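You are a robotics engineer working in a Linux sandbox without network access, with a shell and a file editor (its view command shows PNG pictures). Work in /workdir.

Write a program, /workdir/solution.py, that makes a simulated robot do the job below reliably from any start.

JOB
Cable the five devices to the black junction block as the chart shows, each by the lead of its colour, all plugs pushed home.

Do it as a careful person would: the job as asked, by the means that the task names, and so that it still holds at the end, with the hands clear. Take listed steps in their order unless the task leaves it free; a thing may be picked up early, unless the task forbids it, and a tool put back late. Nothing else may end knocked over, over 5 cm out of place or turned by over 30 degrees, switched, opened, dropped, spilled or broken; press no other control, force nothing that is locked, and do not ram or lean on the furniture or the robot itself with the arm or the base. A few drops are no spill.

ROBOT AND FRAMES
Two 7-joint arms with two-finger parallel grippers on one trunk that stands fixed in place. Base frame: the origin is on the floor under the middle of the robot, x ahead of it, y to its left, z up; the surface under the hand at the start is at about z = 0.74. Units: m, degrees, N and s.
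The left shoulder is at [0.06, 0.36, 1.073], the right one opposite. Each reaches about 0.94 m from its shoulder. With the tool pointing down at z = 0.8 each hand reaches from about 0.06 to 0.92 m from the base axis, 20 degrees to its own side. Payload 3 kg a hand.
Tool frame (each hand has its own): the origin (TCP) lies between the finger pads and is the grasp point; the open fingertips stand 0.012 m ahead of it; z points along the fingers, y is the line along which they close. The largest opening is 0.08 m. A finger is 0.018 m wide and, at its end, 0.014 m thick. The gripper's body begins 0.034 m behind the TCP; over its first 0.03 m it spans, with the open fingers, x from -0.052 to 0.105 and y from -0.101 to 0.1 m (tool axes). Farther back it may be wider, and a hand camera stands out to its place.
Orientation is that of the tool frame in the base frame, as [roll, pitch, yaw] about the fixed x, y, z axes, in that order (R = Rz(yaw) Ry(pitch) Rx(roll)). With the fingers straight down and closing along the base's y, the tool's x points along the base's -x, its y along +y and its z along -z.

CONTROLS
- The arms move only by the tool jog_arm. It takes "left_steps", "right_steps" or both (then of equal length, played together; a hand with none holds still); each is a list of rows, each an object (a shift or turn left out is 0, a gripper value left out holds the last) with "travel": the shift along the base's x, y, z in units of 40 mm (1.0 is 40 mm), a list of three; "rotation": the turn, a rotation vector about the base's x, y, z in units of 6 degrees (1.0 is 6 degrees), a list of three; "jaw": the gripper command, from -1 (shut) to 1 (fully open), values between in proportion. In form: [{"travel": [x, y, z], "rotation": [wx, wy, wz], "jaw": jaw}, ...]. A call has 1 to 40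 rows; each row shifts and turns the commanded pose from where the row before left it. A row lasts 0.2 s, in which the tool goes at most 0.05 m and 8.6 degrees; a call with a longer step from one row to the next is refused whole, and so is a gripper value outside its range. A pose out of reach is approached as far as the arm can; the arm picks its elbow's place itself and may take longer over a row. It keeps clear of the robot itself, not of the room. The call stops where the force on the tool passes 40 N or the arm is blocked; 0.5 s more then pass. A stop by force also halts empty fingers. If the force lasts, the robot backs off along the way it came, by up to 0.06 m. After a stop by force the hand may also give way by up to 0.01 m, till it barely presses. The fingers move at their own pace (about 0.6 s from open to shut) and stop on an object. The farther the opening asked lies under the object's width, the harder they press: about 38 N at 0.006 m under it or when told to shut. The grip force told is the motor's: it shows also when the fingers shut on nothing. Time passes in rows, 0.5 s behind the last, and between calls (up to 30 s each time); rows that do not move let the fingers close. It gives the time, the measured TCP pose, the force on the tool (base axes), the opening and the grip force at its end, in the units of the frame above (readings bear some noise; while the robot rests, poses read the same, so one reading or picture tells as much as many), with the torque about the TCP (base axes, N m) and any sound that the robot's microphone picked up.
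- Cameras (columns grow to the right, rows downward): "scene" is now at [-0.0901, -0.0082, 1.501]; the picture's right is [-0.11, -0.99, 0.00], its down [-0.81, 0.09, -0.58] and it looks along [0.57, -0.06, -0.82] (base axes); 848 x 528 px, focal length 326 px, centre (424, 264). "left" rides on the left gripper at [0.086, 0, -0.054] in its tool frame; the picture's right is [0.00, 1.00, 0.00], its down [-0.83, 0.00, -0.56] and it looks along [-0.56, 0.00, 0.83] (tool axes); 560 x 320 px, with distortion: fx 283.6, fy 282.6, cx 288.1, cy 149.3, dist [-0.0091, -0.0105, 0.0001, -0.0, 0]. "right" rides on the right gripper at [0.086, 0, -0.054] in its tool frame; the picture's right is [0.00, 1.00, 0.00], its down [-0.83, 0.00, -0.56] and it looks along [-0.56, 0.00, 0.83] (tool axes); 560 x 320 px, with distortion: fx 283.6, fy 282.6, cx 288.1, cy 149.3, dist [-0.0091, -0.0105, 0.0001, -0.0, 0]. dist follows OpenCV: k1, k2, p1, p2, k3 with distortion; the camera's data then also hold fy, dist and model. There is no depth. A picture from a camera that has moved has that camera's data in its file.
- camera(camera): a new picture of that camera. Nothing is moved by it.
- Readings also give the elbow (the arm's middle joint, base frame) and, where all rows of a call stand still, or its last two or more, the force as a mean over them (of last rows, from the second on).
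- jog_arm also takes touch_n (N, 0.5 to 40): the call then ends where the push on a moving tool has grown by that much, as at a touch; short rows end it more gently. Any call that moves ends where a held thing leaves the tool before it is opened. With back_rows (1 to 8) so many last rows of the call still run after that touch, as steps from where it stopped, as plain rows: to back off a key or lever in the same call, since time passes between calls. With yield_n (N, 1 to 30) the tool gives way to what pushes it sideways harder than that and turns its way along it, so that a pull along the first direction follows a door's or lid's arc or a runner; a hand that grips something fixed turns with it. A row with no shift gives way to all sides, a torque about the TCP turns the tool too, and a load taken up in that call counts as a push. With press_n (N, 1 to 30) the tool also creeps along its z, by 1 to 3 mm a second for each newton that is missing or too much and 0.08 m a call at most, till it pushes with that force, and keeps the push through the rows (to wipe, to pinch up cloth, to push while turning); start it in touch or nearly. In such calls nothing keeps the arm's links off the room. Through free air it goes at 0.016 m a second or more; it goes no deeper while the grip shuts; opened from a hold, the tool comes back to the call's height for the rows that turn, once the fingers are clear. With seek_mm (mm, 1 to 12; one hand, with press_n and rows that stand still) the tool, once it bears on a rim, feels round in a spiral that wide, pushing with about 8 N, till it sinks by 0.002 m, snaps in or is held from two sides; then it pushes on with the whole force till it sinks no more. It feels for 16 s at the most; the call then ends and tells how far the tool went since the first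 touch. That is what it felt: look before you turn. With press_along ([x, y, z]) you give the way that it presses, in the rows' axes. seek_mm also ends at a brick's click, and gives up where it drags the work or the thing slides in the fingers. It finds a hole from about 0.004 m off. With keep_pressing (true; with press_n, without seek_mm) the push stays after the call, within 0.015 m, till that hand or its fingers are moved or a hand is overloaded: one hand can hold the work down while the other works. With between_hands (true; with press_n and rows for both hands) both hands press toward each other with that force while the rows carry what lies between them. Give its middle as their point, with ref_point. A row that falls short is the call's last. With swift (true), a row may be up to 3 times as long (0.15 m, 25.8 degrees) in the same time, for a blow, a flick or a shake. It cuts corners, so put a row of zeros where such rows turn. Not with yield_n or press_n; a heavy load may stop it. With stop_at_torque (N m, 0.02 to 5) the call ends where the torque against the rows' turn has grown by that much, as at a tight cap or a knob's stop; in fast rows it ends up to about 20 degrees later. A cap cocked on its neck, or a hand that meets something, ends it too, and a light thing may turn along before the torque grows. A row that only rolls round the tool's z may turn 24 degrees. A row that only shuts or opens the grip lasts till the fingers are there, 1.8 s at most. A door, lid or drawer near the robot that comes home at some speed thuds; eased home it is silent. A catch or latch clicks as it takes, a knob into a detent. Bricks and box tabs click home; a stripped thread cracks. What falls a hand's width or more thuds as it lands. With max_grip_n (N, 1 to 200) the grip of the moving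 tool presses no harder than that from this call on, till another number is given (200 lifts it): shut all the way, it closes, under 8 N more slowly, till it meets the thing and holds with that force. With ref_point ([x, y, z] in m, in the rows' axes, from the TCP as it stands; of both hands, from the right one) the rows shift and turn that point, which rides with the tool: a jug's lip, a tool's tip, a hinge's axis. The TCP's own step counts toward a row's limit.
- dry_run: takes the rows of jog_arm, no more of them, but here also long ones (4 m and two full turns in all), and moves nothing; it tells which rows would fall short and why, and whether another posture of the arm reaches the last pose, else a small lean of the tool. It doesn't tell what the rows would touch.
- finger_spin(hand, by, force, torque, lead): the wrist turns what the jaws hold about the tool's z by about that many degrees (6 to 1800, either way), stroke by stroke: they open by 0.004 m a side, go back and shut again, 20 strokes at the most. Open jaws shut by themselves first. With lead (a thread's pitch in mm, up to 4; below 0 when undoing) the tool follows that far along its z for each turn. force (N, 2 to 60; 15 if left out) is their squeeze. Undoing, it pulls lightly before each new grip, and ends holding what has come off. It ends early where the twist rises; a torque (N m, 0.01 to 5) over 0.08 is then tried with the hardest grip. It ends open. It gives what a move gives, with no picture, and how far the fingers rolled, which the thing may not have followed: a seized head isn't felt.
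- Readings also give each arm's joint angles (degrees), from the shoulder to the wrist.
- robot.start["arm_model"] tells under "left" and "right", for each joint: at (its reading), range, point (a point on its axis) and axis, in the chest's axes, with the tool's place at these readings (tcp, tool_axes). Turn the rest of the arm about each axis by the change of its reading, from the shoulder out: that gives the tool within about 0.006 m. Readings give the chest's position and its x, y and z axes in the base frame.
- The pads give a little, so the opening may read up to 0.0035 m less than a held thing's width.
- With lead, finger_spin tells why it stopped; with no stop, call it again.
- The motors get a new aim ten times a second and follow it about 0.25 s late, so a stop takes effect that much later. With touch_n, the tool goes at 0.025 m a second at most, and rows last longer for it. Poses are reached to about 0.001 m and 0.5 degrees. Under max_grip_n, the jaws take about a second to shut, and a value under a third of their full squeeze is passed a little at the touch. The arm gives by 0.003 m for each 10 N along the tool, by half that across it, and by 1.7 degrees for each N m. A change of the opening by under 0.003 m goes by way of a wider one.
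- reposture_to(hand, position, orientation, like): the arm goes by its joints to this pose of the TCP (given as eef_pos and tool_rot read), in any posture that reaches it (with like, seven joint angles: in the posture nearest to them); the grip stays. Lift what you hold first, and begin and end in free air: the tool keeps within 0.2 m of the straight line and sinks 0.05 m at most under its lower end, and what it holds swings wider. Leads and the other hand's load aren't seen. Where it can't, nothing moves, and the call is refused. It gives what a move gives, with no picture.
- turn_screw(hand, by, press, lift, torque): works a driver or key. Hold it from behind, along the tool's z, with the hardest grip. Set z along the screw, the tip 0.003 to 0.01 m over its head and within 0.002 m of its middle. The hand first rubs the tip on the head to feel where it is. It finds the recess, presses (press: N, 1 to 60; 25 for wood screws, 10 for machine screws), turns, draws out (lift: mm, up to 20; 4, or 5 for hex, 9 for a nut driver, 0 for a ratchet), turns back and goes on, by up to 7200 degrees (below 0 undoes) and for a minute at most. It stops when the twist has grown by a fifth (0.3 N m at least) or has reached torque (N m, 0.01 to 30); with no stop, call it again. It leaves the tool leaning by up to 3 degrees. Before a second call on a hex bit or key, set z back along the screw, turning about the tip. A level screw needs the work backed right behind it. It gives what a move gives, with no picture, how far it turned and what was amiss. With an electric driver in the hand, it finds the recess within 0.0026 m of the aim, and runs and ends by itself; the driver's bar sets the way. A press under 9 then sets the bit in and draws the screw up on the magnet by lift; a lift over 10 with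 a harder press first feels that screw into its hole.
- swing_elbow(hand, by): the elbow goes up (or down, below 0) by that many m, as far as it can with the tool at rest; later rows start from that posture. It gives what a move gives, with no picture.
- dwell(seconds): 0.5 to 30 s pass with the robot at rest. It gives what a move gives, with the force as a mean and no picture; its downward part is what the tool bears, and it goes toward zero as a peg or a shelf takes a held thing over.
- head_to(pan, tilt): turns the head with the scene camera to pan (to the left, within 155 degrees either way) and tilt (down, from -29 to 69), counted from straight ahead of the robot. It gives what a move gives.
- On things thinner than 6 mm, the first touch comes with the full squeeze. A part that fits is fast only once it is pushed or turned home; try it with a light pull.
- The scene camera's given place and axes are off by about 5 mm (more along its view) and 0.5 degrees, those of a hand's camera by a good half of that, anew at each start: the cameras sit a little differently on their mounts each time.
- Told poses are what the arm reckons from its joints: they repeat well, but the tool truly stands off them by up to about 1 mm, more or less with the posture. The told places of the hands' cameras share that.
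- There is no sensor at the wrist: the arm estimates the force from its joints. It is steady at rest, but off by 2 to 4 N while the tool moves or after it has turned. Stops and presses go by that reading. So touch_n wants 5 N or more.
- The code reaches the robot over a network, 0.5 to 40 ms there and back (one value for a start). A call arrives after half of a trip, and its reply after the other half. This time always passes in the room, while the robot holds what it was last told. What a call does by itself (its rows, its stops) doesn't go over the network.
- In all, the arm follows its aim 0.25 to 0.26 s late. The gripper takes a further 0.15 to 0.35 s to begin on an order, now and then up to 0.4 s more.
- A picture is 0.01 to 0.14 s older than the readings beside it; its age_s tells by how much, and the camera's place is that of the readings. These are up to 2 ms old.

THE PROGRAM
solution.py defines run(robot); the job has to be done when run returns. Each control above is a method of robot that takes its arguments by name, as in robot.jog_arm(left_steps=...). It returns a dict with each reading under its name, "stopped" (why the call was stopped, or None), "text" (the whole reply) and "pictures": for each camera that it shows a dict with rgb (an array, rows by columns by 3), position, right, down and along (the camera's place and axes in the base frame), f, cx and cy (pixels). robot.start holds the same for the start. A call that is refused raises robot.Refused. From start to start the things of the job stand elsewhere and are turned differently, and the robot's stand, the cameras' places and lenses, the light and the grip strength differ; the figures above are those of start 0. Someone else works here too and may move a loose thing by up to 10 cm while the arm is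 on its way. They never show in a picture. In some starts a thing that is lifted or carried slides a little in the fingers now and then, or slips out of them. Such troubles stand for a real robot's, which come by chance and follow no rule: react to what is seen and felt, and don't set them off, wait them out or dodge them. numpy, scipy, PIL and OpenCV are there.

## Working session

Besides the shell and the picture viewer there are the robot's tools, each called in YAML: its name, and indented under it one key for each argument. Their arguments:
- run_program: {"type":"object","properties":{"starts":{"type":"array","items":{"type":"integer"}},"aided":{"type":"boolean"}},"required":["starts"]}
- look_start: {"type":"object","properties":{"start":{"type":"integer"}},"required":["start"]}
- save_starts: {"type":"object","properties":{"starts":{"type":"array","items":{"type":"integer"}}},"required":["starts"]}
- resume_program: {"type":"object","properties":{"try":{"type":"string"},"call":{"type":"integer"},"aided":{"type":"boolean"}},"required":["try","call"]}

Start 0 reads:
time_s: 0.0
left_eef_pos: [0.5923, 0.3083, 1.0252]
left_tool_rot: [-179.9, 0.1, -180.0]
left_wrist_force: [0.0, 0.0, 0.0]
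left_ft_torque: [0.0, 0.0, 0.0]
left_width: 0.0799
left_grasp_force: 0.0
left_joint angles: [5.3, 0.7, 0.1, 124.9, 0.2, 54.4, 5.4]
left_elbow: [0.1461, 0.3518, 1.388]
right_eef_pos: [0.5542, -0.1275, 1.046]
right_tool_rot: [180.0, 0.0, 179.9]
right_wrist_force: [0.0, 0.0, 0.0]
right_ft_torque: [0.0, 0.0, 0.0]
right_width: 0.0799
right_grasp_force: 0.0
right_joint angles: [21.0, 1.2, 4.2, 120.8, -0.1, 58.0, 25.3]
right_elbow: [0.1412, -0.3219, 1.387]
chest position: [0.0002, -0.0, 1.0731]
chest axes: [[1.0, -0.0004, 0.0], [0.0004, 1.0, 0.0], [0.0, 0.0, 1.0]]
head pan, tilt: [-6.4, 54.8]
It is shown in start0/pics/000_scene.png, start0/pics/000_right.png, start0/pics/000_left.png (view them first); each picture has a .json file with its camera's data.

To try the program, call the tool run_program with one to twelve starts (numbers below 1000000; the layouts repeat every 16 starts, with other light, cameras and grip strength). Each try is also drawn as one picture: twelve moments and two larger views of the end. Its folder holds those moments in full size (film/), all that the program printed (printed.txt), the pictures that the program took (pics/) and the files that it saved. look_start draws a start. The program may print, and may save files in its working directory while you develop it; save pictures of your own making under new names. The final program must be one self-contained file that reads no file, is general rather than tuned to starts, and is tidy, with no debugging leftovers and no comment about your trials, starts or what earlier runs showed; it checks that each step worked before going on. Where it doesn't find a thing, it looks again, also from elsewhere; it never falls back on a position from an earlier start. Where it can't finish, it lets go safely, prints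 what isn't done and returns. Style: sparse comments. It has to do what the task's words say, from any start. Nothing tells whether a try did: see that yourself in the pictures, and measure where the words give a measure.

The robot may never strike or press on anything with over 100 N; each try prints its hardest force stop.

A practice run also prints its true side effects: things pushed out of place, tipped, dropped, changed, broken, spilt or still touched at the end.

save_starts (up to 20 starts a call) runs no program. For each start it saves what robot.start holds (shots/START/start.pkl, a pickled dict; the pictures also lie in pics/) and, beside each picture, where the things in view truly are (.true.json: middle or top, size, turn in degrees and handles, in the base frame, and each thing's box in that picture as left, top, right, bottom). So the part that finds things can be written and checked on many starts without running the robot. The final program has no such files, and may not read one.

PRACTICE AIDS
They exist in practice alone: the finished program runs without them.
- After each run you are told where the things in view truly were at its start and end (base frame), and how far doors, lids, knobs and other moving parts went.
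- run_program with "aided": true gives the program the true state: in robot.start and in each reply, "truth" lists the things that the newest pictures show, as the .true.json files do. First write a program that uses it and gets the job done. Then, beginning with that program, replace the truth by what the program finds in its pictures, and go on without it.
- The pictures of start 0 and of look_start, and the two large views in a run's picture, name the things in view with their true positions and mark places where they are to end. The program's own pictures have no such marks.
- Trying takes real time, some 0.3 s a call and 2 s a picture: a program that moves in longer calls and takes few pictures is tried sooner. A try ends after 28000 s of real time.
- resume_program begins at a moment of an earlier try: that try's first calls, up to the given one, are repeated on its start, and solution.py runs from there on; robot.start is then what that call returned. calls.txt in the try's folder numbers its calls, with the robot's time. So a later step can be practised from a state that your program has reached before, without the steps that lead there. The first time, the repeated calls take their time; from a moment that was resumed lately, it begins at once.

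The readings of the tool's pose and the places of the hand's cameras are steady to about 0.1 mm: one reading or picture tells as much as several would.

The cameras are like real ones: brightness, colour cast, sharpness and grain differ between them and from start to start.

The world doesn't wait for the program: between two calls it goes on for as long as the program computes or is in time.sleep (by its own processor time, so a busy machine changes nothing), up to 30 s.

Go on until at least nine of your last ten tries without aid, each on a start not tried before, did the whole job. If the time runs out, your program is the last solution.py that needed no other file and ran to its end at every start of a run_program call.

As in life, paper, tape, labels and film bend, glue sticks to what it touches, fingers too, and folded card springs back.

```bash
cd /workdir; ls -laR . | head -50; cat start0/pics/*.json; nproc; python3 -c "import sys,cv2,scipy,numpy;print(sys.version,cv2.__version__,scipy.__version__,numpy.__version__)"
```

```text
.:
total 16
drwxr-xr-x  4 agent agent 4096 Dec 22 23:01 .
drwxr-xr-x 22 root  root  4096 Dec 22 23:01 ..
drwxr-xr-x  2 agent agent 4096 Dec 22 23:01 pics
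drwxr-xr-x  3 agent agent 4096 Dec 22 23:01 start0

./pics:
total 8
drwxr-xr-x 2 agent agent 4096 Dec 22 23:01 .
drwxr-xr-x 4 agent agent 4096 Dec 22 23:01 ..

./start0:
total 12
drwxr-xr-x 3 agent agent 4096 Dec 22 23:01 .
drwxr-xr-x 4 agent agent 4096 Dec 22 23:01 ..
drwxr-xr-x 2 agent agent 4096 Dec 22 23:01 pics

./start0/pics:
total 1020
drwxr-xr-x 2 agent agent   4096 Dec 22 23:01 .
drwxr-xr-x 3 agent agent   4096 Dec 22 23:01 ..
-rw-r--r-- 1 agent agent    271 Jan  1  1970 000_left.json
-rw-r--r-- 1 agent agent 250255 Jan  1  1970 000_left.png
-rw-r--r-- 1 agent agent    272 Jan  1  1970 000_right.json
-rw-r--r-- 1 agent agent 223373 Jan  1  1970 000_right.png
-rw-r--r-- 1 agent agent    198 Jan  1  1970 000_scene.json
-rw-r--r-- 1 agent agent 544270 Jan  1  1970 000_scene.png
{"position": [0.5056, 0.3089, 1.08], "right": [0.0005, 1.0, -0.0016], "down": [0.8256, 0.0006, 0.5642], "along": [0.5642, -0.0016, -0.8256], "f": 283.6, "cx": 288.1, "cy": 149.3, "fy": 282.6, "dist": [-0.0091, -0.0105, 0.0001, -0.0, 0], "model": "radial", "age_s": 0.091}{"position": [0.4683, -0.1267, 1.1001], "right": [0.002, 1.0, 0.0005], "down": [0.8263, -0.002, 0.5632], "along": [0.5632, -0.0007, -0.8263], "f": 283.6, "cx": 288.1, "cy": 149.3, "fy": 282.6, "dist": [-0.0091, -0.0105, 0.0001, -0.0, 0], "model": "radial", "age_s": 0.084}{"position": [-0.0901, -0.0082, 1.501], "right": [-0.1115, -0.9938, 0.0], "down": [-0.8119, 0.0911, -0.5766], "along": [0.573, -0.0643, -0.817], "f": 325.6, "cx": 424.0, "cy": 264.0, "age_s": 0.097}2
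3.13.15 (main, Aug  5 2026, 12:25:43) [GCC 15.3.0] 4.12.0 1.16.1 2.3.5
```

View /workdir/start0/pics/000_scene.png

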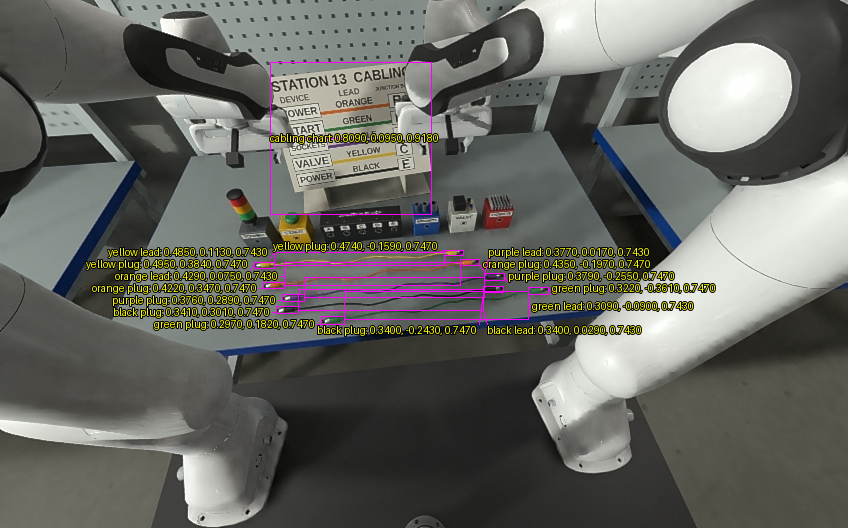

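View /workdir/start0/pics/000_right.png

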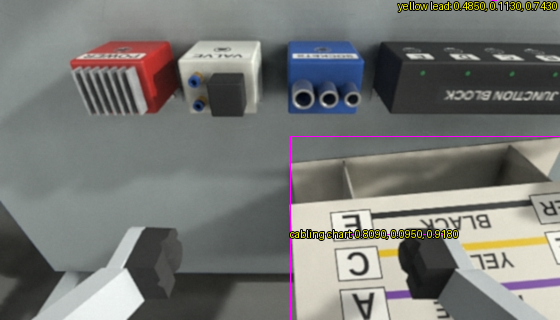

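View /workdir/start0/pics/000_left.png

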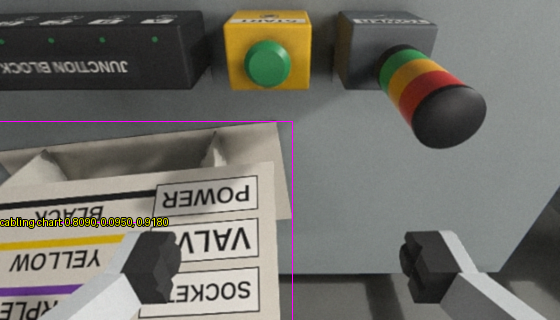

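save_starts:
  starts: [0,1,2,3,4,5,6,7,8,9,10,11,12,13,14,15]

```text
shots/0: start.pkl, pics/000_scene.true.json, pics/000_right.true.json, pics/000_left.true.json
shots/1: start.pkl, pics/000_scene.true.json, pics/000_right.true.json, pics/000_left.true.json
shots/2: start.pkl, pics/000_scene.true.json, pics/000_right.true.json, pics/000_left.true.json
shots/3: start.pkl, pics/000_scene.true.json, pics/000_right.true.json, pics/000_left.true.json
shots/4: start.pkl, pics/000_scene.true.json, pics/000_right.true.json, pics/000_left.true.json
shots/5: start.pkl, pics/000_scene.true.json, pics/000_right.true.json, pics/000_left.true.json
shots/6: start.pkl, pics/000_scene.true.json, pics/000_right.true.json, pics/000_left.true.json
shots/7: start.pkl, pics/000_scene.true.json, pics/000_right.true.json, pics/000_left.true.json
shots/8: start.pkl, pics/000_scene.true.json, pics/000_right.true.json, pics/000_left.true.json
shots/9: start.pkl, pics/000_scene.true.json, pics/000_right.true.json, pics/000_left.true.json
shots/10: start.pkl, pics/000_scene.true.json, pics/000_right.true.json, pics/000_left.true.json
shots/11: start.pkl, pics/000_scene.true.json, pics/000_right.true.json, pics/000_left.true.json
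shots/12: start.pkl, pics/000_scene.true.json, pics/000_right.true.json, pics/000_left.true.json
shots/13: start.pkl, pics/000_scene.true.json, pics/000_right.true.json, pics/000_left.true.json
shots/14: start.pkl, pics/000_scene.true.json, pics/000_right.true.json, pics/000_left.true.json
shots/15: start.pkl, pics/000_scene.true.json, pics/000_right.true.json, pics/000_left.true.json
```

look_start:
  start: 1

```text
time_s: 0.0
left_eef_pos: [0.52, 0.3601, 1.1041]
left_tool_rot: [180.0, 0.0, 179.9]
left_wrist_force: [0.0, 0.0, 0.0]
left_ft_torque: [0.0, 0.0, 0.0]
left_width: 0.08
left_grasp_force: 0.0
left_joint angles: [0.4, -16.5, -0.4, 131.7, -0.1, 64.9, 0.0]
left_elbow: [0.049, 0.361, 1.3991]
right_eef_pos: [0.5777, -0.1987, 1.0784]
right_tool_rot: [180.0, 0.1, 180.0]
right_wrist_force: [0.0, 0.0, 0.0]
right_ft_torque: [0.0, 0.0, 0.0]
right_width: 0.08
right_grasp_force: 0.1
right_joint angles: [10.0, -1.3, 7.3, 119.0, 0.2, 62.2, 17.2]
right_elbow: [0.1321, -0.337, 1.391]
chest position: [-0.0, 0.0, 1.073]
chest axes: [[1.0, -0.0004, 0.0], [0.0004, 1.0, 0.0], [0.0, 0.0, 1.0]]
head pan, tilt: [4.8, 54.0]
pictures: runs/002_start1/pics/000_scene.png, runs/002_start1/pics/000_right.png, runs/002_start1/pics/000_left.png
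```

```bash
cd /workdir; ls -R shots/0; cat shots/0/pics/000_scene.true.json; echo; python3 -c "
import pickle
d=pickle.load(open('shots/0/start.pkl','rb'))
for k,v in d.items():
    if k=='pictures':
        for c,p in v.items(): print(c,{a:(b if a!='rgb' else b.shape) for a,b in p.items()})
    else: print(k,':',v)
"
```

```text
shots/0:
pics
start.pkl

shots/0/pics:
000_left.json
000_left.png
000_left.true.json
000_right.json
000_right.png
000_right.true.json
000_scene.json
000_scene.png
000_scene.true.json
{"time_s": 0.0, "things": [{"name": "orange lead", "centre": [0.429, 0.075, 0.743], "corners": [[0.434, -0.171, 0.747], [0.434, -0.171, 0.747], [0.423, 0.321, 0.747], [0.423, 0.321, 0.747]], "top_z": 0.747, "box": [284, 262, 460, 285]}, {"name": "orange plug", "centre": [0.422, 0.347, 0.747], "size": [0.015, 0.015, 0.056], "yaw": -179.0, "tilt": 90, "foot_top_z": [0.74, 0.755], "box": [263, 282, 284, 288]}, {"name": "orange plug", "centre": [0.435, -0.197, 0.747], "size": [0.015, 0.015, 0.056], "yaw": -179.0, "tilt": 90, "foot_top_z": [0.74, 0.755], "box": [460, 259, 479, 265]}, {"name": "green lead", "centre": [0.309, -0.09, 0.743], "corners": [[0.32, -0.335, 0.747], [0.32, -0.335, 0.747], [0.298, 0.156, 0.747], [0.298, 0.156, 0.747]], "top_z": 0.747, "box": [344, 291, 528, 319]}, {"name": "green plug", "centre": [0.297, 0.182, 0.747], "size": [0.015, 0.015, 0.056], "yaw": -177.0, "tilt": 90, "foot_top_z": [0.74, 0.755], "box": [321, 316, 344, 324]}, {"name": "green plug", "centre": [0.322, -0.361, 0.747], "size": [0.015, 0.015, 0.056], "yaw": -177.0, "tilt": 90, "foot_top_z": [0.74, 0.755], "box": [528, 287, 548, 294]}, {"name": "purple lead", "centre": [0.377, 0.017, 0.743], "corners": [[0.379, -0.229, 0.747], [0.379, -0.229, 0.747], [0.376, 0.263, 0.747], [0.376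, 0.263, 0.747]], "top_z": 0.747, "box": [304, 277, 484, 297]}, {"name": "purple plug", "centre": [0.376, 0.289, 0.747], "size": [0.015, 0.015, 0.056], "yaw": -180.0, "tilt": 90, "foot_top_z": [0.74, 0.755], "box": [282, 294, 304, 301]}, {"name": "purple plug", "centre": [0.379, -0.255, 0.747], "size": [0.015, 0.015, 0.056], "yaw": -180.0, "tilt": 90, "foot_top_z": [0.74, 0.755], "box": [484, 273, 504, 280]}, {"name": "yellow lead", "centre": [0.485, 0.113, 0.743], "corners": [[0.475, -0.133, 0.747], [0.494, 0.358, 0.747], [0.494, 0.358, 0.747], [0.475, -0.133, 0.747]], "top_z": 0.747, "box": [274, 252, 444, 265]}, {"name": "yellow plug", "centre": [0.495, 0.384, 0.747], "size": [0.015, 0.015, 0.056], "yaw": 178.0, "tilt": 90, "foot_top_z": [0.74, 0.755], "box": [254, 262, 274, 268]}, {"name": "yellow plug", "centre": [0.474, -0.159, 0.747], "size": [0.015, 0.015, 0.056], "yaw": 178.0, "tilt": 90, "foot_top_z": [0.74, 0.755], "box": [444, 250, 463, 255]}, {"name": "black lead", "centre": [0.34, 0.029, 0.743], "corners": [[0.34, -0.217, 0.747], [0.34, -0.217, 0.747], [0.341, 0.275, 0.747], [0.341, 0.275, 0.747]], "top_z": 0.747, "box": [298, 289, 483, 310]}, {"name": "black plug", "centre": [0.341, 0.301, 0.747], "size": [0.015, 0.015, 0.056], "yaw": 180.0, "tilt": 90, "foot_top_z": [0.74, 0.755], "box": [276, 306, 298, 313]}, {"name": "black plug", "centre": [0.34, -0.243, 0.747], "size": [0.015, 0.015, 0.056], "yaw": 180.0, "tilt": 90, "foot_top_z": [0.74, 0.755], "box": [483, 286, 503, 292]}, {"name": "cabling chart", "centre": [0.809, 0.095, 0.918], "size": [0.42, 0.193, 0.355], "yaw": -83.0, "tilt": 0, "foot_top_z": [0.74, 1.095], "box": [270, 62, 431, 214]}]}
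stopped : None
text : time_s: 0.0
left_eef_pos: [0.5923, 0.3083, 1.0252]
left_tool_rot: [-179.9, 0.1, -180.0]
left_wrist_force: [0.0, 0.0, 0.0]
left_ft_torque: [0.0, 0.0, 0.0]
left_width: 0.0799
left_grasp_force: 0.0
left_joint angles: [5.3, 0.7, 0.1, 124.9, 0.2, 54.4, 5.4]
left_elbow: [0.1461, 0.3518, 1.388]
right_eef_pos: [0.5542, -0.1275, 1.046]
right_tool_rot: [180.0, 0.0, 179.9]
right_wrist_force: [0.0, 0.0, 0.0]
right_ft_torque: [0.0, 0.0, 0.0]
right_width: 0.0799
right_grasp_force: 0.0
right_joint angles: [21.0, 1.2, 4.2, 120.8, -0.1, 58.0, 25.3]
right_elbow: [0.1412, -0.3219, 1.387]
chest position: [0.0002, -0.0, 1.0731]
chest axes: [[1.0, -0.0004, 0.0], [0.0004, 1.0, 0.0], [0.0, 0.0, 1.0]]
head pan, tilt: [-6.4, 54.8]
time_s : 0.0
left_eef_pos : [0.5923, 0.3083, 1.0252]
left_tool_rot : [-179.9, 0.1, -180.0]
left_wrist_force : [0.0, 0.0, 0.0]
left_ft_torque : [0.0, 0.0, 0.0]
left_width : 0.0799
left_grasp_force : 0.0
left_joint angles : [5.3, 0.7, 0.1, 124.9, 0.2, 54.4, 5.4]
left_elbow : [0.1461, 0.3518, 1.388]
right_eef_pos : [0.5542, -0.1275, 1.046]
right_tool_rot : [180.0, 0.0, 179.9]
right_wrist_force : [0.0, 0.0, 0.0]
right_ft_torque : [0.0, 0.0, 0.0]
right_width : 0.0799
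right_grasp_force : 0.0
right_joint angles : [21.0, 1.2, 4.2, 120.8, -0.1, 58.0, 25.3]
right_elbow : [0.1412, -0.3219, 1.387]
chest position : [0.0002, -0.0, 1.0731]
chest axes : [[1.0, -0.0004, 0.0], [0.0004, 1.0, 0.0], [0.0, 0.0, 1.0]]
head pan, tilt : [-6.4, 54.8]
scene {'position': array([-0.0901, -0.0082,  1.501 ]), 'right': array([-0.1115, -0.9938,  0.    ]), 'down': array([-0.8119,  0.0911, -0.5766]), 'along': array([ 0.573 , -0.0643, -0.817 ]), 'f': 325.6, 'cx': 424.0, 'cy': 264.0, 'age_s': 0.097, 'rgb': (528, 848, 3)}
right {'position': array([ 0.4683, -0.1267,  1.1001]), 'right': array([2.e-03, 1.e+00, 5.e-04]), 'down': array([ 0.8263, -0.002 ,  0.5632]), 'along': array([ 5.632e-01, -7.000e-04, -8.263e-01]), 'f': 283.6, 'cx': 288.1, 'cy': 149.3, 'fy': 282.6, 'dist': array([-0.0091, -0.0105,  0.0001, -0.    ,  0.    ]), 'model': 'radial', 'age_s': 0.084, 'rgb': (320, 560, 3)}
left {'position': array([0.5056, 0.3089, 1.08  ]), 'right': array([ 5.0e-04,  1.0e+00, -1.6e-03]), 'down': array([8.256e-01, 6.000e-04, 5.642e-01]), 'along': array([ 0.5642, -0.0016, -0.8256]), 'f': 283.6, 'cx': 288.1, 'cy': 149.3, 'fy': 282.6, 'dist': array([-0.0091, -0.0105,  0.0001, -0.    ,  0.    ]), 'model': 'radial', 'age_s': 0.091, 'rgb': (320, 560, 3)}
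arm_model : {'left': {'at': [5.35, 0.66, 0.15, 124.9, 0.16, 54.38, 5.42], 'range': [[-164.0, 164.0], [-99.0, 99.0], [-164.0, 164.0], [6.0, 174.0], [-164.0, 164.0], [-33.0, 179.0], [-209.0, 119.0]], 'point': [[0.06, 0.36, 0.0], [0.06, 0.36, 0.0], [0.0636, 0.3597, 0.316], [0.1457, 0.3518, 0.315], [0.5045, 0.3173, 0.1589], [0.5045, 0.3173, 0.1589], [0.5922, 0.3087, 0.052]], 'axis': [[0.0, 0.0, -1.0], [0.0932, 0.9957, 0.0], [-0.0115, 0.0011, -0.9999], [0.0957, 0.9954, 0.0], [-0.8098, 0.0779, 0.5815], [0.0941, 0.9956, -0.0023], [-0.0009, 0.0024, 1.0]], 'slides': [False, False, False, False, False, False, False], 'tcp': [0.5923, 0.3085, -0.048], 'tool_axes': [[-1.0, -0.0003, -0.0009], [-0.0003, 1.0, -0.0024], [0.0009, -0.0024, -1.0]]}, 'right': {'at': [21.03, 1.25, 4.21, 120.83, -0.1, 57.97, 25.34], 'range': [[-164.0, 164.0], [-99.0, 99.0], [-164.0, 164.0], [6.0, 174.0], [-164.0, 164.0], [-33.0, 179.0], [-209.0, 119.0]], 'point': [[0.06, -0.36, 0.0], [0.06, -0.36, 0.0], [0.0664, -0.3575, 0.3159], [0.141, -0.3224, 0.3141], [0.4749, -0.1648, 0.1801], [0.4749, -0.1648, 0.1801], [0.5544, -0.1272, 0.073]], 'axis': [[0.0, 0.0, 1.0], [-0.3588, 0.9334, 0.0], [0.0203, 0.0078, 0.9998], [-0.4263, 0.9046, 0.0016], [0.7661, 0.362, -0.5311], [-0.4271, 0.9042, 0.0002], [-0.0007, -0.0002, -1.0]], 'slides': [False, False, False, False, False, False, False], 'tcp': [0.5543, -0.1272, -0.027], 'tool_axes': [[-1.0, 0.0009, 0.0007], [0.0009, 1.0, -0.0002], [-0.0007, -0.0002, -1.0]]}}
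```

```bash
cd /workdir; mkdir -p tmp; python3 -c "
import pickle,cv2,numpy as np
ims=[]
for s in range(16):
    d=pickle.load(open(f'shots/{s}/start.pkl','rb'))
    im=d['pictures']['scene']['rgb'][40:400,150:700]
    ims.append(im)
for k in range(2):
    g=np.vstack([np.hstack(ims[k*8+i*2:k*8+i*2+2]) for i in range(4)])
    cv2.imwrite(f'tmp/grid{k}.png',g[:,:,::-1])
"
```

```text
(no output)
```

View /workdir/tmp/grid0.png

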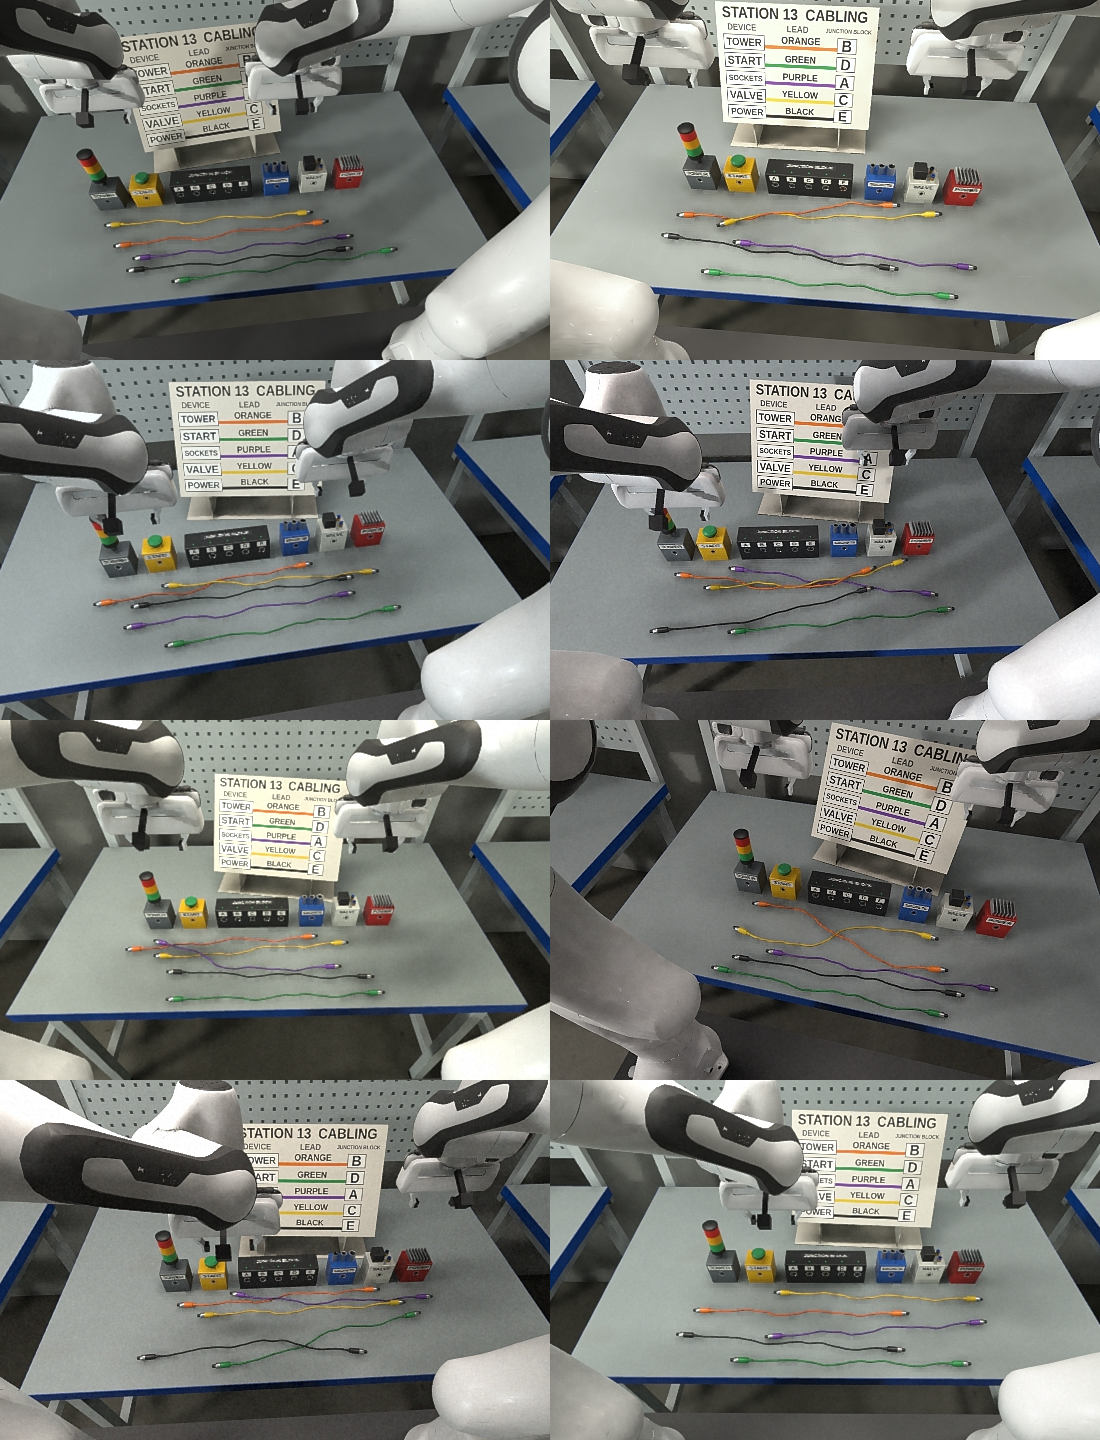

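View /workdir/tmp/grid1.png

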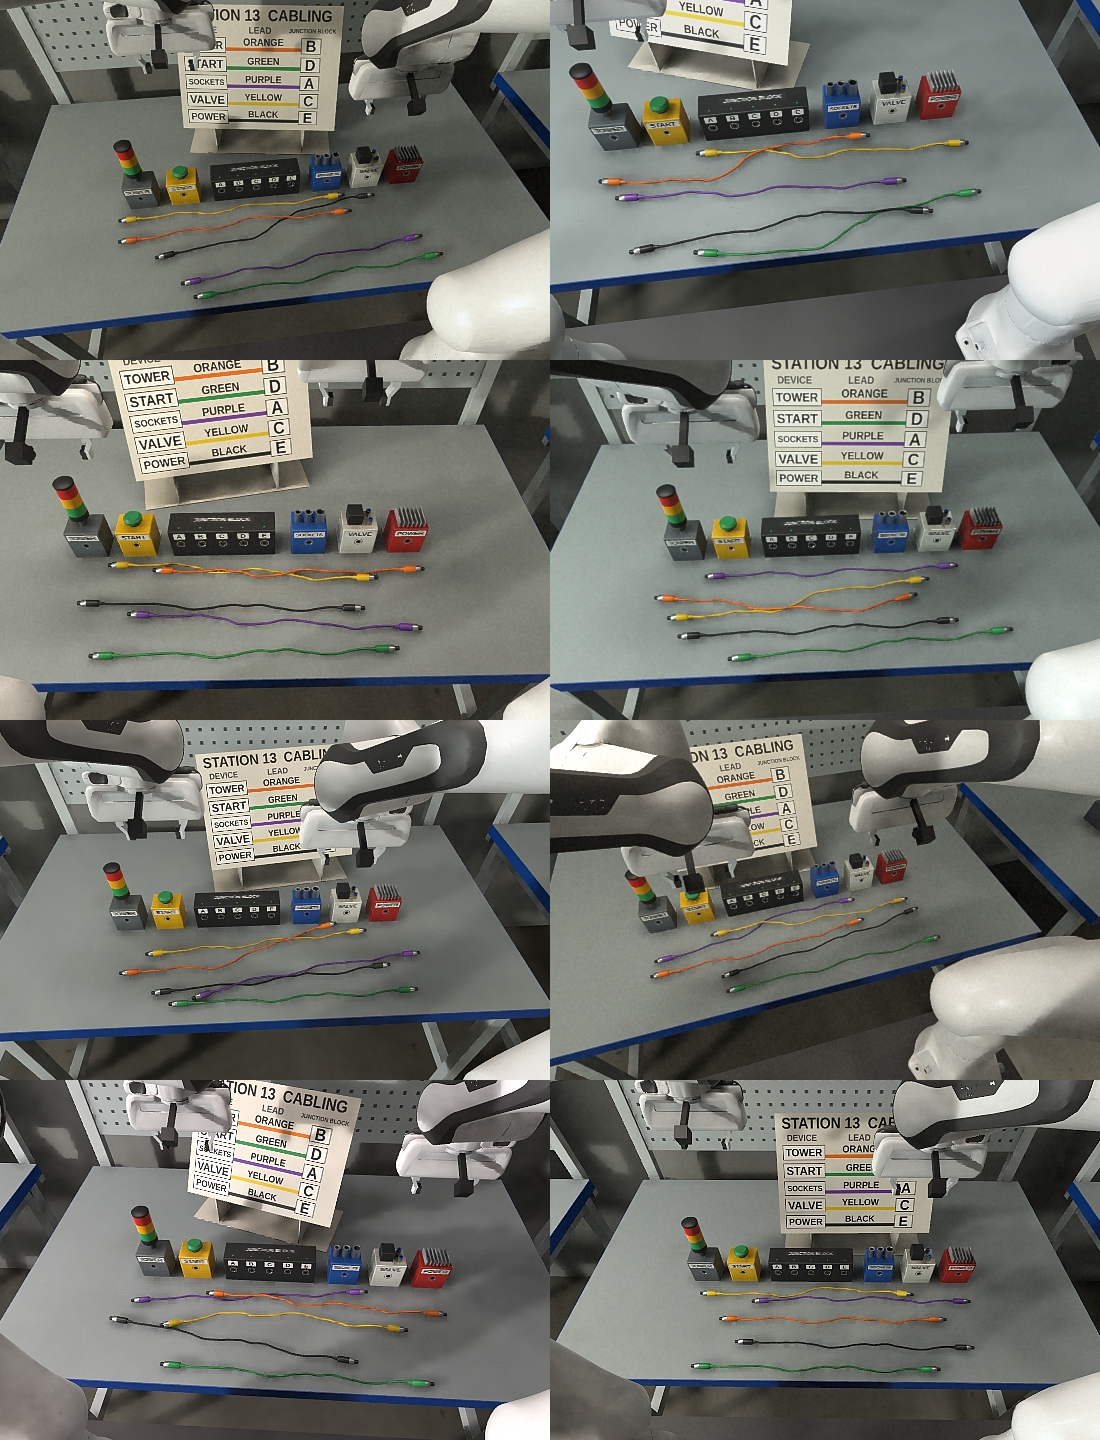

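```bash
cd /workdir; python3 -c "
import pickle,json,numpy as np
for s in range(16):
    d=pickle.load(open(f'shots/{s}/start.pkl','rb'))
    t=json.load(open(f'shots/{s}/pics/000_scene.true.json'))
    p=d['pictures']['scene']
    print(s,d['left_eef_pos'],d['right_eef_pos'],d['chest position'],d['head pan, tilt'],p['position'],p['f'],d['pictures']['left']['f'],d['pictures']['right']['f'])
    print('   ',' | '.join('%s %.3f %.3f %.3f %d'%(x['name'][:3],*x['centre'],x['yaw']) for x in t['things'] if 'lead' not in x['name']))
"
```

```text
0 [0.5923, 0.3083, 1.0252] [0.5542, -0.1275, 1.046] [0.0002, -0.0, 1.0731] [-6.4, 54.8] [-0.0901 -0.0082  1.501 ] 325.6 283.6 283.6
    ora 0.422 0.347 0.747 -179 | ora 0.435 -0.197 0.747 -179 | gre 0.297 0.182 0.747 -177 | gre 0.322 -0.361 0.747 -177 | pur 0.376 0.289 0.747 -180 | pur 0.379 -0.255 0.747 -180 | yel 0.495 0.384 0.747 178 | yel 0.474 -0.159 0.747 178 | bla 0.341 0.301 0.747 180 | bla 0.340 -0.243 0.747 180 | cab 0.809 0.095 0.918 -83
1 [0.52, 0.3601, 1.1041] [0.5777, -0.1987, 1.0784] [-0.0, 0.0, 1.073] [4.8, 54.0] [-0.0891  0.0063  1.502 ] 353.3 283.6 283.6
    ora 0.460 0.416 0.747 5 | ora 0.536 -0.122 0.747 3 | gre 0.297 0.303 0.747 178 | gre 0.280 -0.241 0.747 178 | pur 0.384 0.248 0.747 177 | pur 0.360 -0.296 0.747 177 | yel 0.443 0.304 0.748 -155 | yel 0.514 -0.232 0.747 -173 | bla 0.390 0.433 0.747 175 | bla 0.343 -0.109 0.747 175 | cab 0.833 0.157 0.918 -90
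2 [0.4868, 0.1792, 1.034] [0.5437, -0.2652, 1.0132] [0.0001, 0.0001, 1.0731] [-9.0, 52.3] [-0.088  -0.012   1.5043] 354.2 283.6 283.6
    ora 0.517 0.337 0.747 -177 | ora 0.560 -0.203 0.747 -177 | gre 0.363 0.151 0.747 -179 | gre 0.376 -0.393 0.747 -179 | pur 0.430 0.253 0.747 -179 | pur 0.440 -0.291 0.747 -179 | yel 0.546 0.164 0.747 172 | yel 0.505 -0.379 0.747 176 | bla 0.492 0.240 0.747 -180 | bla 0.494 -0.304 0.747 -180 | cab 0.875 -0.101 0.918 -98
3 [0.4488, 0.2748, 1.0185] [0.584, -0.1712, 1.0519] [0.0, 0.0, 1.0733] [-2.4, 54.0] [-0.0889 -0.0031  1.502 ] 330.3 283.6 283.6
    ora 0.498 0.373 0.748 171 | ora 0.500 -0.156 0.748 -158 | gre 0.313 0.196 0.747 -175 | gre 0.358 -0.346 0.747 -175 | pur 0.515 0.221 0.748 169 | pur 0.411 -0.313 0.748 168 | yel 0.452 0.281 0.748 -179 | yel 0.526 -0.253 0.748 -162 | bla 0.322 0.394 0.747 -175 | bla 0.429 -0.138 0.747 -166 | cab 0.813 -0.038 0.918 -99
4 [0.5513, 0.2314, 1.1154] [0.5882, -0.253, 1.0779] [-0.0, 0.0, 1.073] [-1.3, 49.2] [-0.0839 -0.0017  1.5086] 321.9 283.6 283.6
    ora 0.567 0.412 0.747 -177 | ora 0.607 -0.130 0.747 -174 | gre 0.385 0.253 0.747 -179 | gre 0.394 -0.291 0.747 -179 | pur 0.592 0.335 0.748 160 | pur 0.486 -0.186 0.747 -179 | yel 0.538 0.320 0.747 176 | yel 0.578 -0.223 0.747 -177 | bla 0.477 0.270 0.747 177 | bla 0.449 -0.273 0.747 177 | cab 0.900 -0.040 0.918 -99
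5 [0.5837, 0.3032, 1.0804] [0.6562, -0.1972, 1.0335] [0.0001, 0.0001, 1.0731] [13.2, 55.7] [-0.0926  0.0168  1.4998] 332.3 283.6 283.6
    ora 0.515 0.348 0.747 -174 | ora 0.408 -0.169 0.747 -174 | gre 0.279 0.373 0.747 -180 | gre 0.283 -0.171 0.747 -180 | pur 0.361 0.253 0.747 -178 | pur 0.381 -0.291 0.747 -178 | yel 0.409 0.369 0.747 166 | yel 0.509 -0.141 0.747 173 | bla 0.323 0.334 0.747 -178 | bla 0.346 -0.210 0.747 -178 | cab 0.802 0.029 0.918 -100
6 [0.4064, 0.0601, 1.0555] [0.545, -0.4109, 1.0403] [-0.0, -0.0, 1.0731] [-3.0, 52.8] [-0.0877 -0.0039  1.5036] 328.7 283.6 283.6
    ora 0.500 0.218 0.747 178 | ora 0.527 -0.325 0.747 179 | gre 0.302 0.106 0.747 -176 | gre 0.430 -0.419 0.747 -168 | pur 0.530 0.068 0.747 164 | pur 0.492 -0.474 0.747 180 | yel 0.460 0.157 0.747 -179 | yel 0.475 -0.387 0.747 -179 | bla 0.335 0.299 0.747 -177 | bla 0.323 -0.239 0.747 170 | cab 0.772 -0.145 0.918 -94
7 [0.5053, 0.1186, 1.018] [0.5206, -0.3488, 1.0586] [0.0003, -0.0, 1.073] [0.4, 53.0] [-8.7700e-02  4.0000e-04  1.5033e+00] 332.6 283.6 283.6
    ora 0.448 0.340 0.747 179 | ora 0.441 -0.204 0.747 179 | gre 0.295 0.209 0.747 179 | gre 0.288 -0.335 0.747 179 | pur 0.365 0.131 0.747 -175 | pur 0.412 -0.411 0.747 -175 | yel 0.513 0.122 0.747 178 | yel 0.493 -0.421 0.747 178 | bla 0.368 0.365 0.747 176 | bla 0.327 -0.177 0.747 176 | cab 0.806 -0.113 0.918 -93
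8 [0.6457, 0.1102, 1.0841] [0.5425, -0.352, 1.0148] [0.0002, 0.0001, 1.0728] [-7.3, 54.2] [-0.0896 -0.0095  1.5017] 365.1 283.6 283.6
    ora 0.451 0.277 0.747 -178 | ora 0.475 -0.265 0.747 180 | gre 0.279 0.093 0.747 -176 | gre 0.315 -0.450 0.747 -176 | pur 0.318 0.122 0.747 -174 | pur 0.371 -0.420 0.747 -174 | yel 0.517 0.284 0.747 -179 | yel 0.530 -0.260 0.747 -179 | bla 0.396 0.184 0.747 -171 | bla 0.519 -0.340 0.747 -179 | cab 0.817 -0.090 0.918 -99
9 [0.5287, 0.244, 1.0423] [0.5014, -0.1842, 1.1191] [-0.0, -0.0001, 1.0728] [-8.1, 61.5] [-0.0982 -0.0094  1.4926] 429.1 283.6 283.6
    ora 0.466 0.358 0.747 171 | ora 0.523 -0.170 0.747 177 | gre 0.276 0.160 0.747 170 | gre 0.345 -0.370 0.747 -179 | pur 0.422 0.320 0.747 177 | pur 0.394 -0.223 0.747 177 | yel 0.517 0.159 0.747 176 | yel 0.475 -0.382 0.747 176 | bla 0.299 0.281 0.747 -174 | bla 0.317 -0.261 0.748 170 | cab 0.829 0.130 0.918 -111
10 [0.5073, 0.3375, 1.0638] [0.588, -0.1518, 1.1048] [0.0001, 0.0002, 1.073] [-1.2, 53.5] [-0.0882 -0.0016  1.5026] 434.9 283.6 283.6
    ora 0.509 0.228 0.747 176 | ora 0.502 -0.317 0.747 -179 | gre 0.303 0.320 0.747 -180 | gre 0.307 -0.224 0.747 -180 | pur 0.396 0.263 0.747 176 | pur 0.354 -0.279 0.747 176 | yel 0.527 0.329 0.747 180 | yel 0.481 -0.211 0.747 178 | bla 0.426 0.373 0.747 178 | bla 0.403 -0.171 0.747 178 | cab 0.836 0.113 0.918 -79
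11 [0.5016, 0.177, 1.0742] [0.5487, -0.3216, 1.0905] [-0.0001, 0.0001, 1.0731] [-2.7, 53.5] [-0.0884 -0.0036  1.5026] 400.3 283.6 283.6
    ora 0.441 0.331 0.747 174 | ora 0.419 -0.207 0.747 -166 | gre 0.286 0.151 0.747 -176 | gre 0.323 -0.392 0.747 -176 | pur 0.500 0.225 0.747 -180 | pur 0.504 -0.319 0.747 -180 | yel 0.389 0.292 0.747 -179 | yel 0.466 -0.242 0.747 -176 | bla 0.342 0.261 0.747 -179 | bla 0.353 -0.283 0.747 -179 | cab 0.771 -0.119 0.918 -93
12 [0.5691, 0.1869, 1.0998] [0.5291, -0.191, 1.0571] [0.0002, -0.0001, 1.0731] [-3.3, 48.8] [-0.0838 -0.0046  1.509 ] 376.5 283.6 283.6
    ora 0.503 0.319 0.747 -176 | ora 0.642 -0.199 0.747 -163 | gre 0.404 0.184 0.747 -179 | gre 0.416 -0.360 0.747 -179 | pur 0.426 0.133 0.748 -162 | pur 0.529 -0.400 0.747 -176 | yel 0.563 0.265 0.747 -174 | yel 0.616 -0.276 0.747 -174 | bla 0.440 0.230 0.747 -174 | bla 0.493 -0.312 0.747 -174 | cab 0.915 -0.073 0.918 -82
13 [0.4066, 0.0584, 1.0829] [0.4248, -0.3296, 1.0759] [-0.0003, -0.0001, 1.0731] [-16.7, 54.4] [-0.0923 -0.0215  1.5015] 331.4 283.6 283.6
    ora 0.454 0.255 0.747 -179 | ora 0.481 -0.288 0.747 -175 | gre 0.357 0.071 0.747 -179 | gre 0.362 -0.473 0.747 -179 | pur 0.500 0.245 0.747 -177 | pur 0.568 -0.288 0.747 175 | yel 0.548 0.094 0.747 -178 | yel 0.523 -0.446 0.747 -177 | bla 0.405 0.079 0.747 -173 | bla 0.475 -0.461 0.747 -171
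14 [0.6473, 0.2288, 1.0673] [0.5941, -0.3051, 1.0173] [0.0001, -0.0002, 1.0731] [2.9, 53.1] [-0.0879  0.0038  1.5031] 375.2 283.6 283.6
    ora 0.501 0.181 0.748 177 | ora 0.469 -0.362 0.747 177 | gre 0.294 0.250 0.747 179 | gre 0.281 -0.294 0.747 179 | pur 0.471 0.365 0.747 -172 | pur 0.527 -0.175 0.747 -174 | yel 0.402 0.275 0.750 -161 | yel 0.419 -0.260 0.747 174 | bla 0.408 0.402 0.747 171 | bla 0.328 -0.136 0.747 172 | cab 0.823 0.069 0.918 -108
15 [0.6361, 0.2736, 1.1114] [0.5121, -0.1812, 1.0865] [0.0001, 0.0, 1.073] [0.5, 53.3] [-8.810e-02  8.000e-04  1.503e+00] 346.3 283.6 283.6
    ora 0.422 0.261 0.747 -180 | ora 0.425 -0.283 0.747 -180 | gre 0.284 0.303 0.747 180 | gre 0.281 -0.241 0.747 180 | pur 0.482 0.184 0.747 -175 | pur 0.486 -0.360 0.747 178 | yel 0.506 0.331 0.747 179 | yel 0.511 -0.209 0.747 172 | bla 0.352 0.208 0.747 179 | bla 0.341 -0.336 0.747 179 | cab 0.754 -0.072 0.918 -89
```

```bash
cd /workdir; cat > lib0.py <<'EOF'
import numpy as np, pickle, cv2
from scipy.spatial.transform import Rotation as Rot

DOWN = np.diag([-1.0, 1.0, -1.0])
def rz(a): return Rot.from_euler('z', a, degrees=True).as_matrix()
def ry(a): return Rot.from_euler('y', a, degrees=True).as_matrix()
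def tool_R(yaw, lean): return rz(yaw) @ ry(-lean) @ DOWN

class Bot:
    def __init__(s, robot):
        s.r = robot; s.last = robot.start; s.n = 0; s.log=[]
    def pose(s, h):
        return np.array(s.last[h + '_eef_pos']), Rot.from_euler('xyz', s.last[h + '_tool_rot'], degrees=True).as_matrix()
    def rows(s, h, p, R, step=0.04, turn=7.0, n=None):
        p0, R0 = s.pose(h)
        d = np.array(p) - p0
        w = Rot.from_matrix(R @ R0.T).as_rotvec(degrees=True)
        n = n or max(1, int(np.ceil(max(np.linalg.norm(d) / step, np.linalg.norm(w) / turn))))
        return [dict(travel=(d / n / 0.04).tolist(), rotation=(w / n / 6).tolist()) for _ in range(n)]
    def go(s, h, p, R, jaw=None, step=0.04, turn=7.0, **kw):
        rows = s.rows(h, p, R, step, turn)
        if jaw is not None: rows[0]['jaw'] = jaw
        s.last = s.r.jog_arm(**{h + '_steps': rows}, **kw)
        s.say(h)
        return s.last
    def say(s,h):
        l=s.last
        print(h, l['time_s'], l[h+'_eef_pos'], l[h+'_tool_rot'], 'F',l[h+'_wrist_force'], 'w',l[h+'_width'], l[h+'_grasp_force'],'q',l[h+'_joint angles'], l['stopped'], list(l.get('pictures',{})))
    def pic(s, c, name):
        r = s.r.camera(camera=c)
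        p = r['pictures'][c]
        pickle.dump((p, {k: v for k, v in r.items() if k != 'pictures'}), open(name + '.pkl', 'wb'))
        return p
EOF
cat lib0.py > solution.py; cat >> solution.py <<'EOF'

def run(robot):
    b = Bot(robot)
    b.go('left', [0.45, 0.55, 1.08], DOWN)
    print(b.last['text'])
    b.go('right', [0.45, -0.55, 1.08], DOWN)
    b.pic('scene', 'scene')
    print(robot.head_to(pan=0, tilt=40)['text'])
    b.pic('scene', 'scene2')
    b.go('left', [0.42, 0.347, 0.90], tool_R(90, 0))
    b.pic('left', 'p1')
    b.go('left', [0.42, 0.347, 0.80], tool_R(90, 0))
    b.pic('left', 'p2')
    b.go('left', [0.42, 0.347, 0.78], tool_R(90, 35))
    b.pic('left', 'p3')
    b.go('left', [0.42, 0.347, 0.85], tool_R(0, 35))
    b.go('left', [0.42, 0.347, 0.78], tool_R(0, 0))
    b.pic('left', 'p4')
    b.go('left', [0.45, 0.347, 0.85], tool_R(0, 35))
    b.pic('left', 's1')
    b.go('left', [0.45, 0.10, 0.85], tool_R(0, 35))
    b.pic('left', 's2')
    b.go('left', [0.52, 0.10, 0.80], tool_R(0, 35))
    b.pic('left', 's3')
    b.go('left', [0.54, 0.10, 0.79], tool_R(0, 10))
    b.pic('left', 's4')
    b.go('left', [0.45, 0.3, 0.95], tool_R(0, 0))
    b.go('right', [0.45, -0.17, 0.85], tool_R(0, 35))
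    b.pic('right', 's5')
    b.go('right', [0.52, -0.17, 0.80], tool_R(0, 35))
    b.pic('right', 's6')
EOF
```

```text
(no output)
```

run_program:
  starts: [0]
  aided: true

```text
start 0: the program ran to its end; ended at 33 s after 27 calls; force stops 0; side effects: none; picture: runs/003_start0/film.png
truly, at the start (base frame, m): orange lead middle [0.429, 0.075, 0.743]; orange plug middle [0.422, 0.347, 0.747], turned -179.0 degrees; orange plug middle [0.435, -0.197, 0.747], turned -179.0 degrees; green lead middle [0.309, -0.09, 0.743]; green plug middle [0.297, 0.182, 0.747], turned -177.0 degrees; green plug middle [0.322, -0.361, 0.747], turned -177.0 degrees; purple lead middle [0.377, 0.017, 0.743]; purple plug middle [0.376, 0.289, 0.747], turned -180.0 degrees; purple plug middle [0.379, -0.255, 0.747], turned -180.0 degrees; yellow lead middle [0.485, 0.113, 0.743]; yellow plug middle [0.495, 0.384, 0.747], turned 178.0 degrees; yellow plug middle [0.474, -0.159, 0.747], turned 178.0 degrees; black lead middle [0.34, 0.029, 0.743]; black plug middle [0.341, 0.301, 0.747], turned 180.0 degrees; black plug middle [0.34, -0.243, 0.747], turned 180.0 degrees; cabling chart middle [0.809, 0.095, 0.918], turned -83.0 degrees
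truly, at the end (base frame, m): orange lead middle [0.429, 0.075, 0.743]; green lead middle [0.309, -0.09, 0.743]; green plug middle [0.322, -0.361, 0.747], turned -177.0 degrees; purple lead middle [0.377, 0.017, 0.743]; yellow lead middle [0.485, 0.113, 0.743]; yellow plug middle [0.474, -0.159, 0.747], turned 178.0 degrees; black lead middle [0.34, 0.029, 0.743]; black plug middle [0.34, -0.243, 0.747], turned 180.0 degrees; cabling chart middle [0.809, 0.095, 0.918], turned -83.0 degrees
62.2, -18.1] None []
time_s: 6.9
left_eef_pos: [0.4498, 0.5497, 1.0803]
left_tool_rot: [-179.9, 0.1, -180.0]
left_wrist_force: [2.6, -1.3, 0.6]
left_ft_torque: [0.11, 0.39, 0.08]
left_width: 0.0799
left_grasp_force: 0.1
left_joint angles: [-8.6, -21.0, -16.2, 138.7, -6.4, 61.7, -20.8]
left_elbow: [0.017, 0.377, 1.3959]
right_eef_pos: [0.45, -0.5492, 1.0798]
right_tool_rot: [180.0, 0.0, 179.9]
right_wrist_force: [0.6, -0.6, 0.7]
right_ft_torque: [0.02, 0.18, 0.0]
right_width: 0.0799
right_grasp_force: 0.0
right_joint angles: [-1.2, -21.9, -23.0, 138.5, -9.4, 62.2, -18.1]
right_elbow: [0.0121, -0.3909, 1.3951]
chest position: [0.0002, -0.0, 1.0731]
chest axes: [[1.0, 0.0, 0.0], [0.0, 1.0, 0.0], [0.0, 0.0, 1.0]]
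head pan, tilt: [0.0, 40.1]
left 10.1 [0.4197, 0.3464, 0.8991] [179.8, 0.1, -89.9] F [-0.1, -2.4, 1.2] w 0.0799 0.1 q [-11.3, -13.1, 14.9, 163.0, 6.6, 30.1, 87.6] None []
left 11.4 [0.4197, 0.3473, 0.8002] [-179.8, 0.0, -90.1] F [-0.4, -2.5, 0.2] w 0.0799 0.1 q [-12.3, 8.9, 11.4, 162.1, -11.4, 9.2, 100.1] None []
left 13.3 [0.4203, 0.3478, 0.7803] [179.8, 34.6, -89.9] F [1.7, -2.1, -0.8] w 0.0799 0.0 q [81.9, 36.0, -57.9, 155.8, -2.7, 19.7, 118.0] None []
left 17.9 [0.4202, 0.3454, 0.8506] [-179.7, 35.2, 179.9] F [3.3, 0.5, -1.2] w 0.0799 0.0 q [119.8, 72.8, -74.7, 168.6, 135.8, 50.9, -66.3] None []
left 19.6 [0.4202, 0.3484, 0.7796] [179.9, -0.3, -179.9] F [0.2, 0.0, 0.5] w 0.0799 0.0 q [97.5, 71.4, -73.3, 152.8, 95.7, 66.0, -53.6] None []
left 21.4 [0.4505, 0.3473, 0.8502] [-179.9, 34.9, -179.8] F [3.1, -0.8, 0.3] w 0.0799 0.0 q [113.2, 74.0, -75.6, 163.7, 133.2, 51.9, -66.9] None []
left 23.3 [0.4496, 0.099, 0.8499] [-180.0, 35.1, 179.9] F [3.0, 0.1, -1.0] w 0.0799 0.0 q [128.6, 64.0, -68.6, 144.6, 107.7, 23.1, -24.8] None []
left 24.5 [0.5202, 0.1, 0.7993] [179.9, 35.1, 179.8] F [2.3, -1.6, -0.4] w 0.0799 0.0 q [113.8, 74.2, -63.7, 132.0, 115.5, 27.4, -31.3] None []
left 25.8 [0.5403, 0.1004, 0.7908] [-179.9, 10.0, 179.9] F [0.8, 0.1, 1.3] w 0.0799 0.0 q [100.6, 66.6, -67.3, 125.1, 85.9, 49.4, -19.9] None []
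left 27.8 [0.4494, 0.2996, 0.9486] [179.8, 0.3, -179.9] F [2.7, -1.0, 1.3] w 0.0799 0.0 q [114.3, 55.3, -104.2, 150.4, 60.2, 66.3, -34.2] None []
right 32.1 [0.4506, -0.1717, 0.8509] [-179.7, 34.8, -179.6] F [0.2, -0.9, 0.2] w 0.0799 0.0 q [-80.3, -31.6, 112.7, 163.6, -13.9, -25.3, 56.8] None []
right 33.2 [0.5193, -0.1703, 0.8002] [180.0, 35.4, 180.0] F [2.8, -3.1, 1.2] w 0.0799 0.1 q [-102.7, -43.1, 128.5, 149.5, -18.5, -29.8, 61.6] None []
```

```bash
cd /workdir; ls runs/003_start0 runs/003_start0/*/; cat runs/003_start0/calls.txt | head -40; python3 -c "
import pickle,cv2,numpy as np
def L(n): return pickle.load(open(f'runs/003_start0/{n}.pkl','rb'))[0]['rgb']
cv2.imwrite('tmp/a.png',np.vstack([np.hstack([L('p1'),L('p2')]),np.hstack([L('p3'),L('p4')]),np.hstack([L('s1'),L('s2')]),np.hstack([L('s3'),L('s4')]),np.hstack([L('s5'),L('s6')])])[:,:,::-1])
cv2.imwrite('tmp/b.png',np.vstack([L('scene'),L('scene2')])[:,:,::-1])
"
```

```text
runs/003_start0:
calls.txt
film
film.png
p1.pkl
p2.pkl
p3.pkl
p4.pkl
pics
printed.txt
s1.pkl
s2.pkl
s3.pkl
s4.pkl
s5.pkl
s6.pkl
scene.pkl
scene2.pkl
solution.py

runs/003_start0/film/:
00_0s.png
01_6s.png
02_6s.png
03_6s.png
04_7s.png
05_13s.png
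06_13s.png
07_20s.png
08_26s.png
09_32s.png
10_32s.png
11_33s.png

runs/003_start0/pics/:
000_left.json
000_left.png
000_right.json
000_right.png
000_scene.json
000_scene.png
004_scene.json
004_scene.png
006_scene.json
006_scene.png
008_left.json
008_left.png
010_left.json
010_left.png
013_left.json
013_left.png
017_left.json
017_left.png
019_left.json
019_left.png
021_left.json
021_left.png
023_left.json
023_left.png
026_left.json
026_left.png
030_right.json
030_right.png
032_right.json
032_right.png
1 2.2 s jog_arm
2 5.7 s jog_arm
3 5.7 s camera
4 6.9 s head_to
5 6.9 s camera
6 10.1 s jog_arm
7 10.1 s camera
8 11.4 s jog_arm
9 11.4 s camera
10 13.3 s jog_arm
11 13.3 s camera
12 17.9 s jog_arm
13 19.6 s jog_arm
14 19.6 s camera
15 21.4 s jog_arm
16 21.4 s camera
17 23.3 s jog_arm
18 23.3 s camera
19 24.5 s jog_arm
20 24.5 s camera
21 25.8 s jog_arm
22 25.9 s camera
23 27.8 s jog_arm
24 32.1 s jog_arm
25 32.1 s camera
26 33.2 s jog_arm
27 33.2 s camera
```

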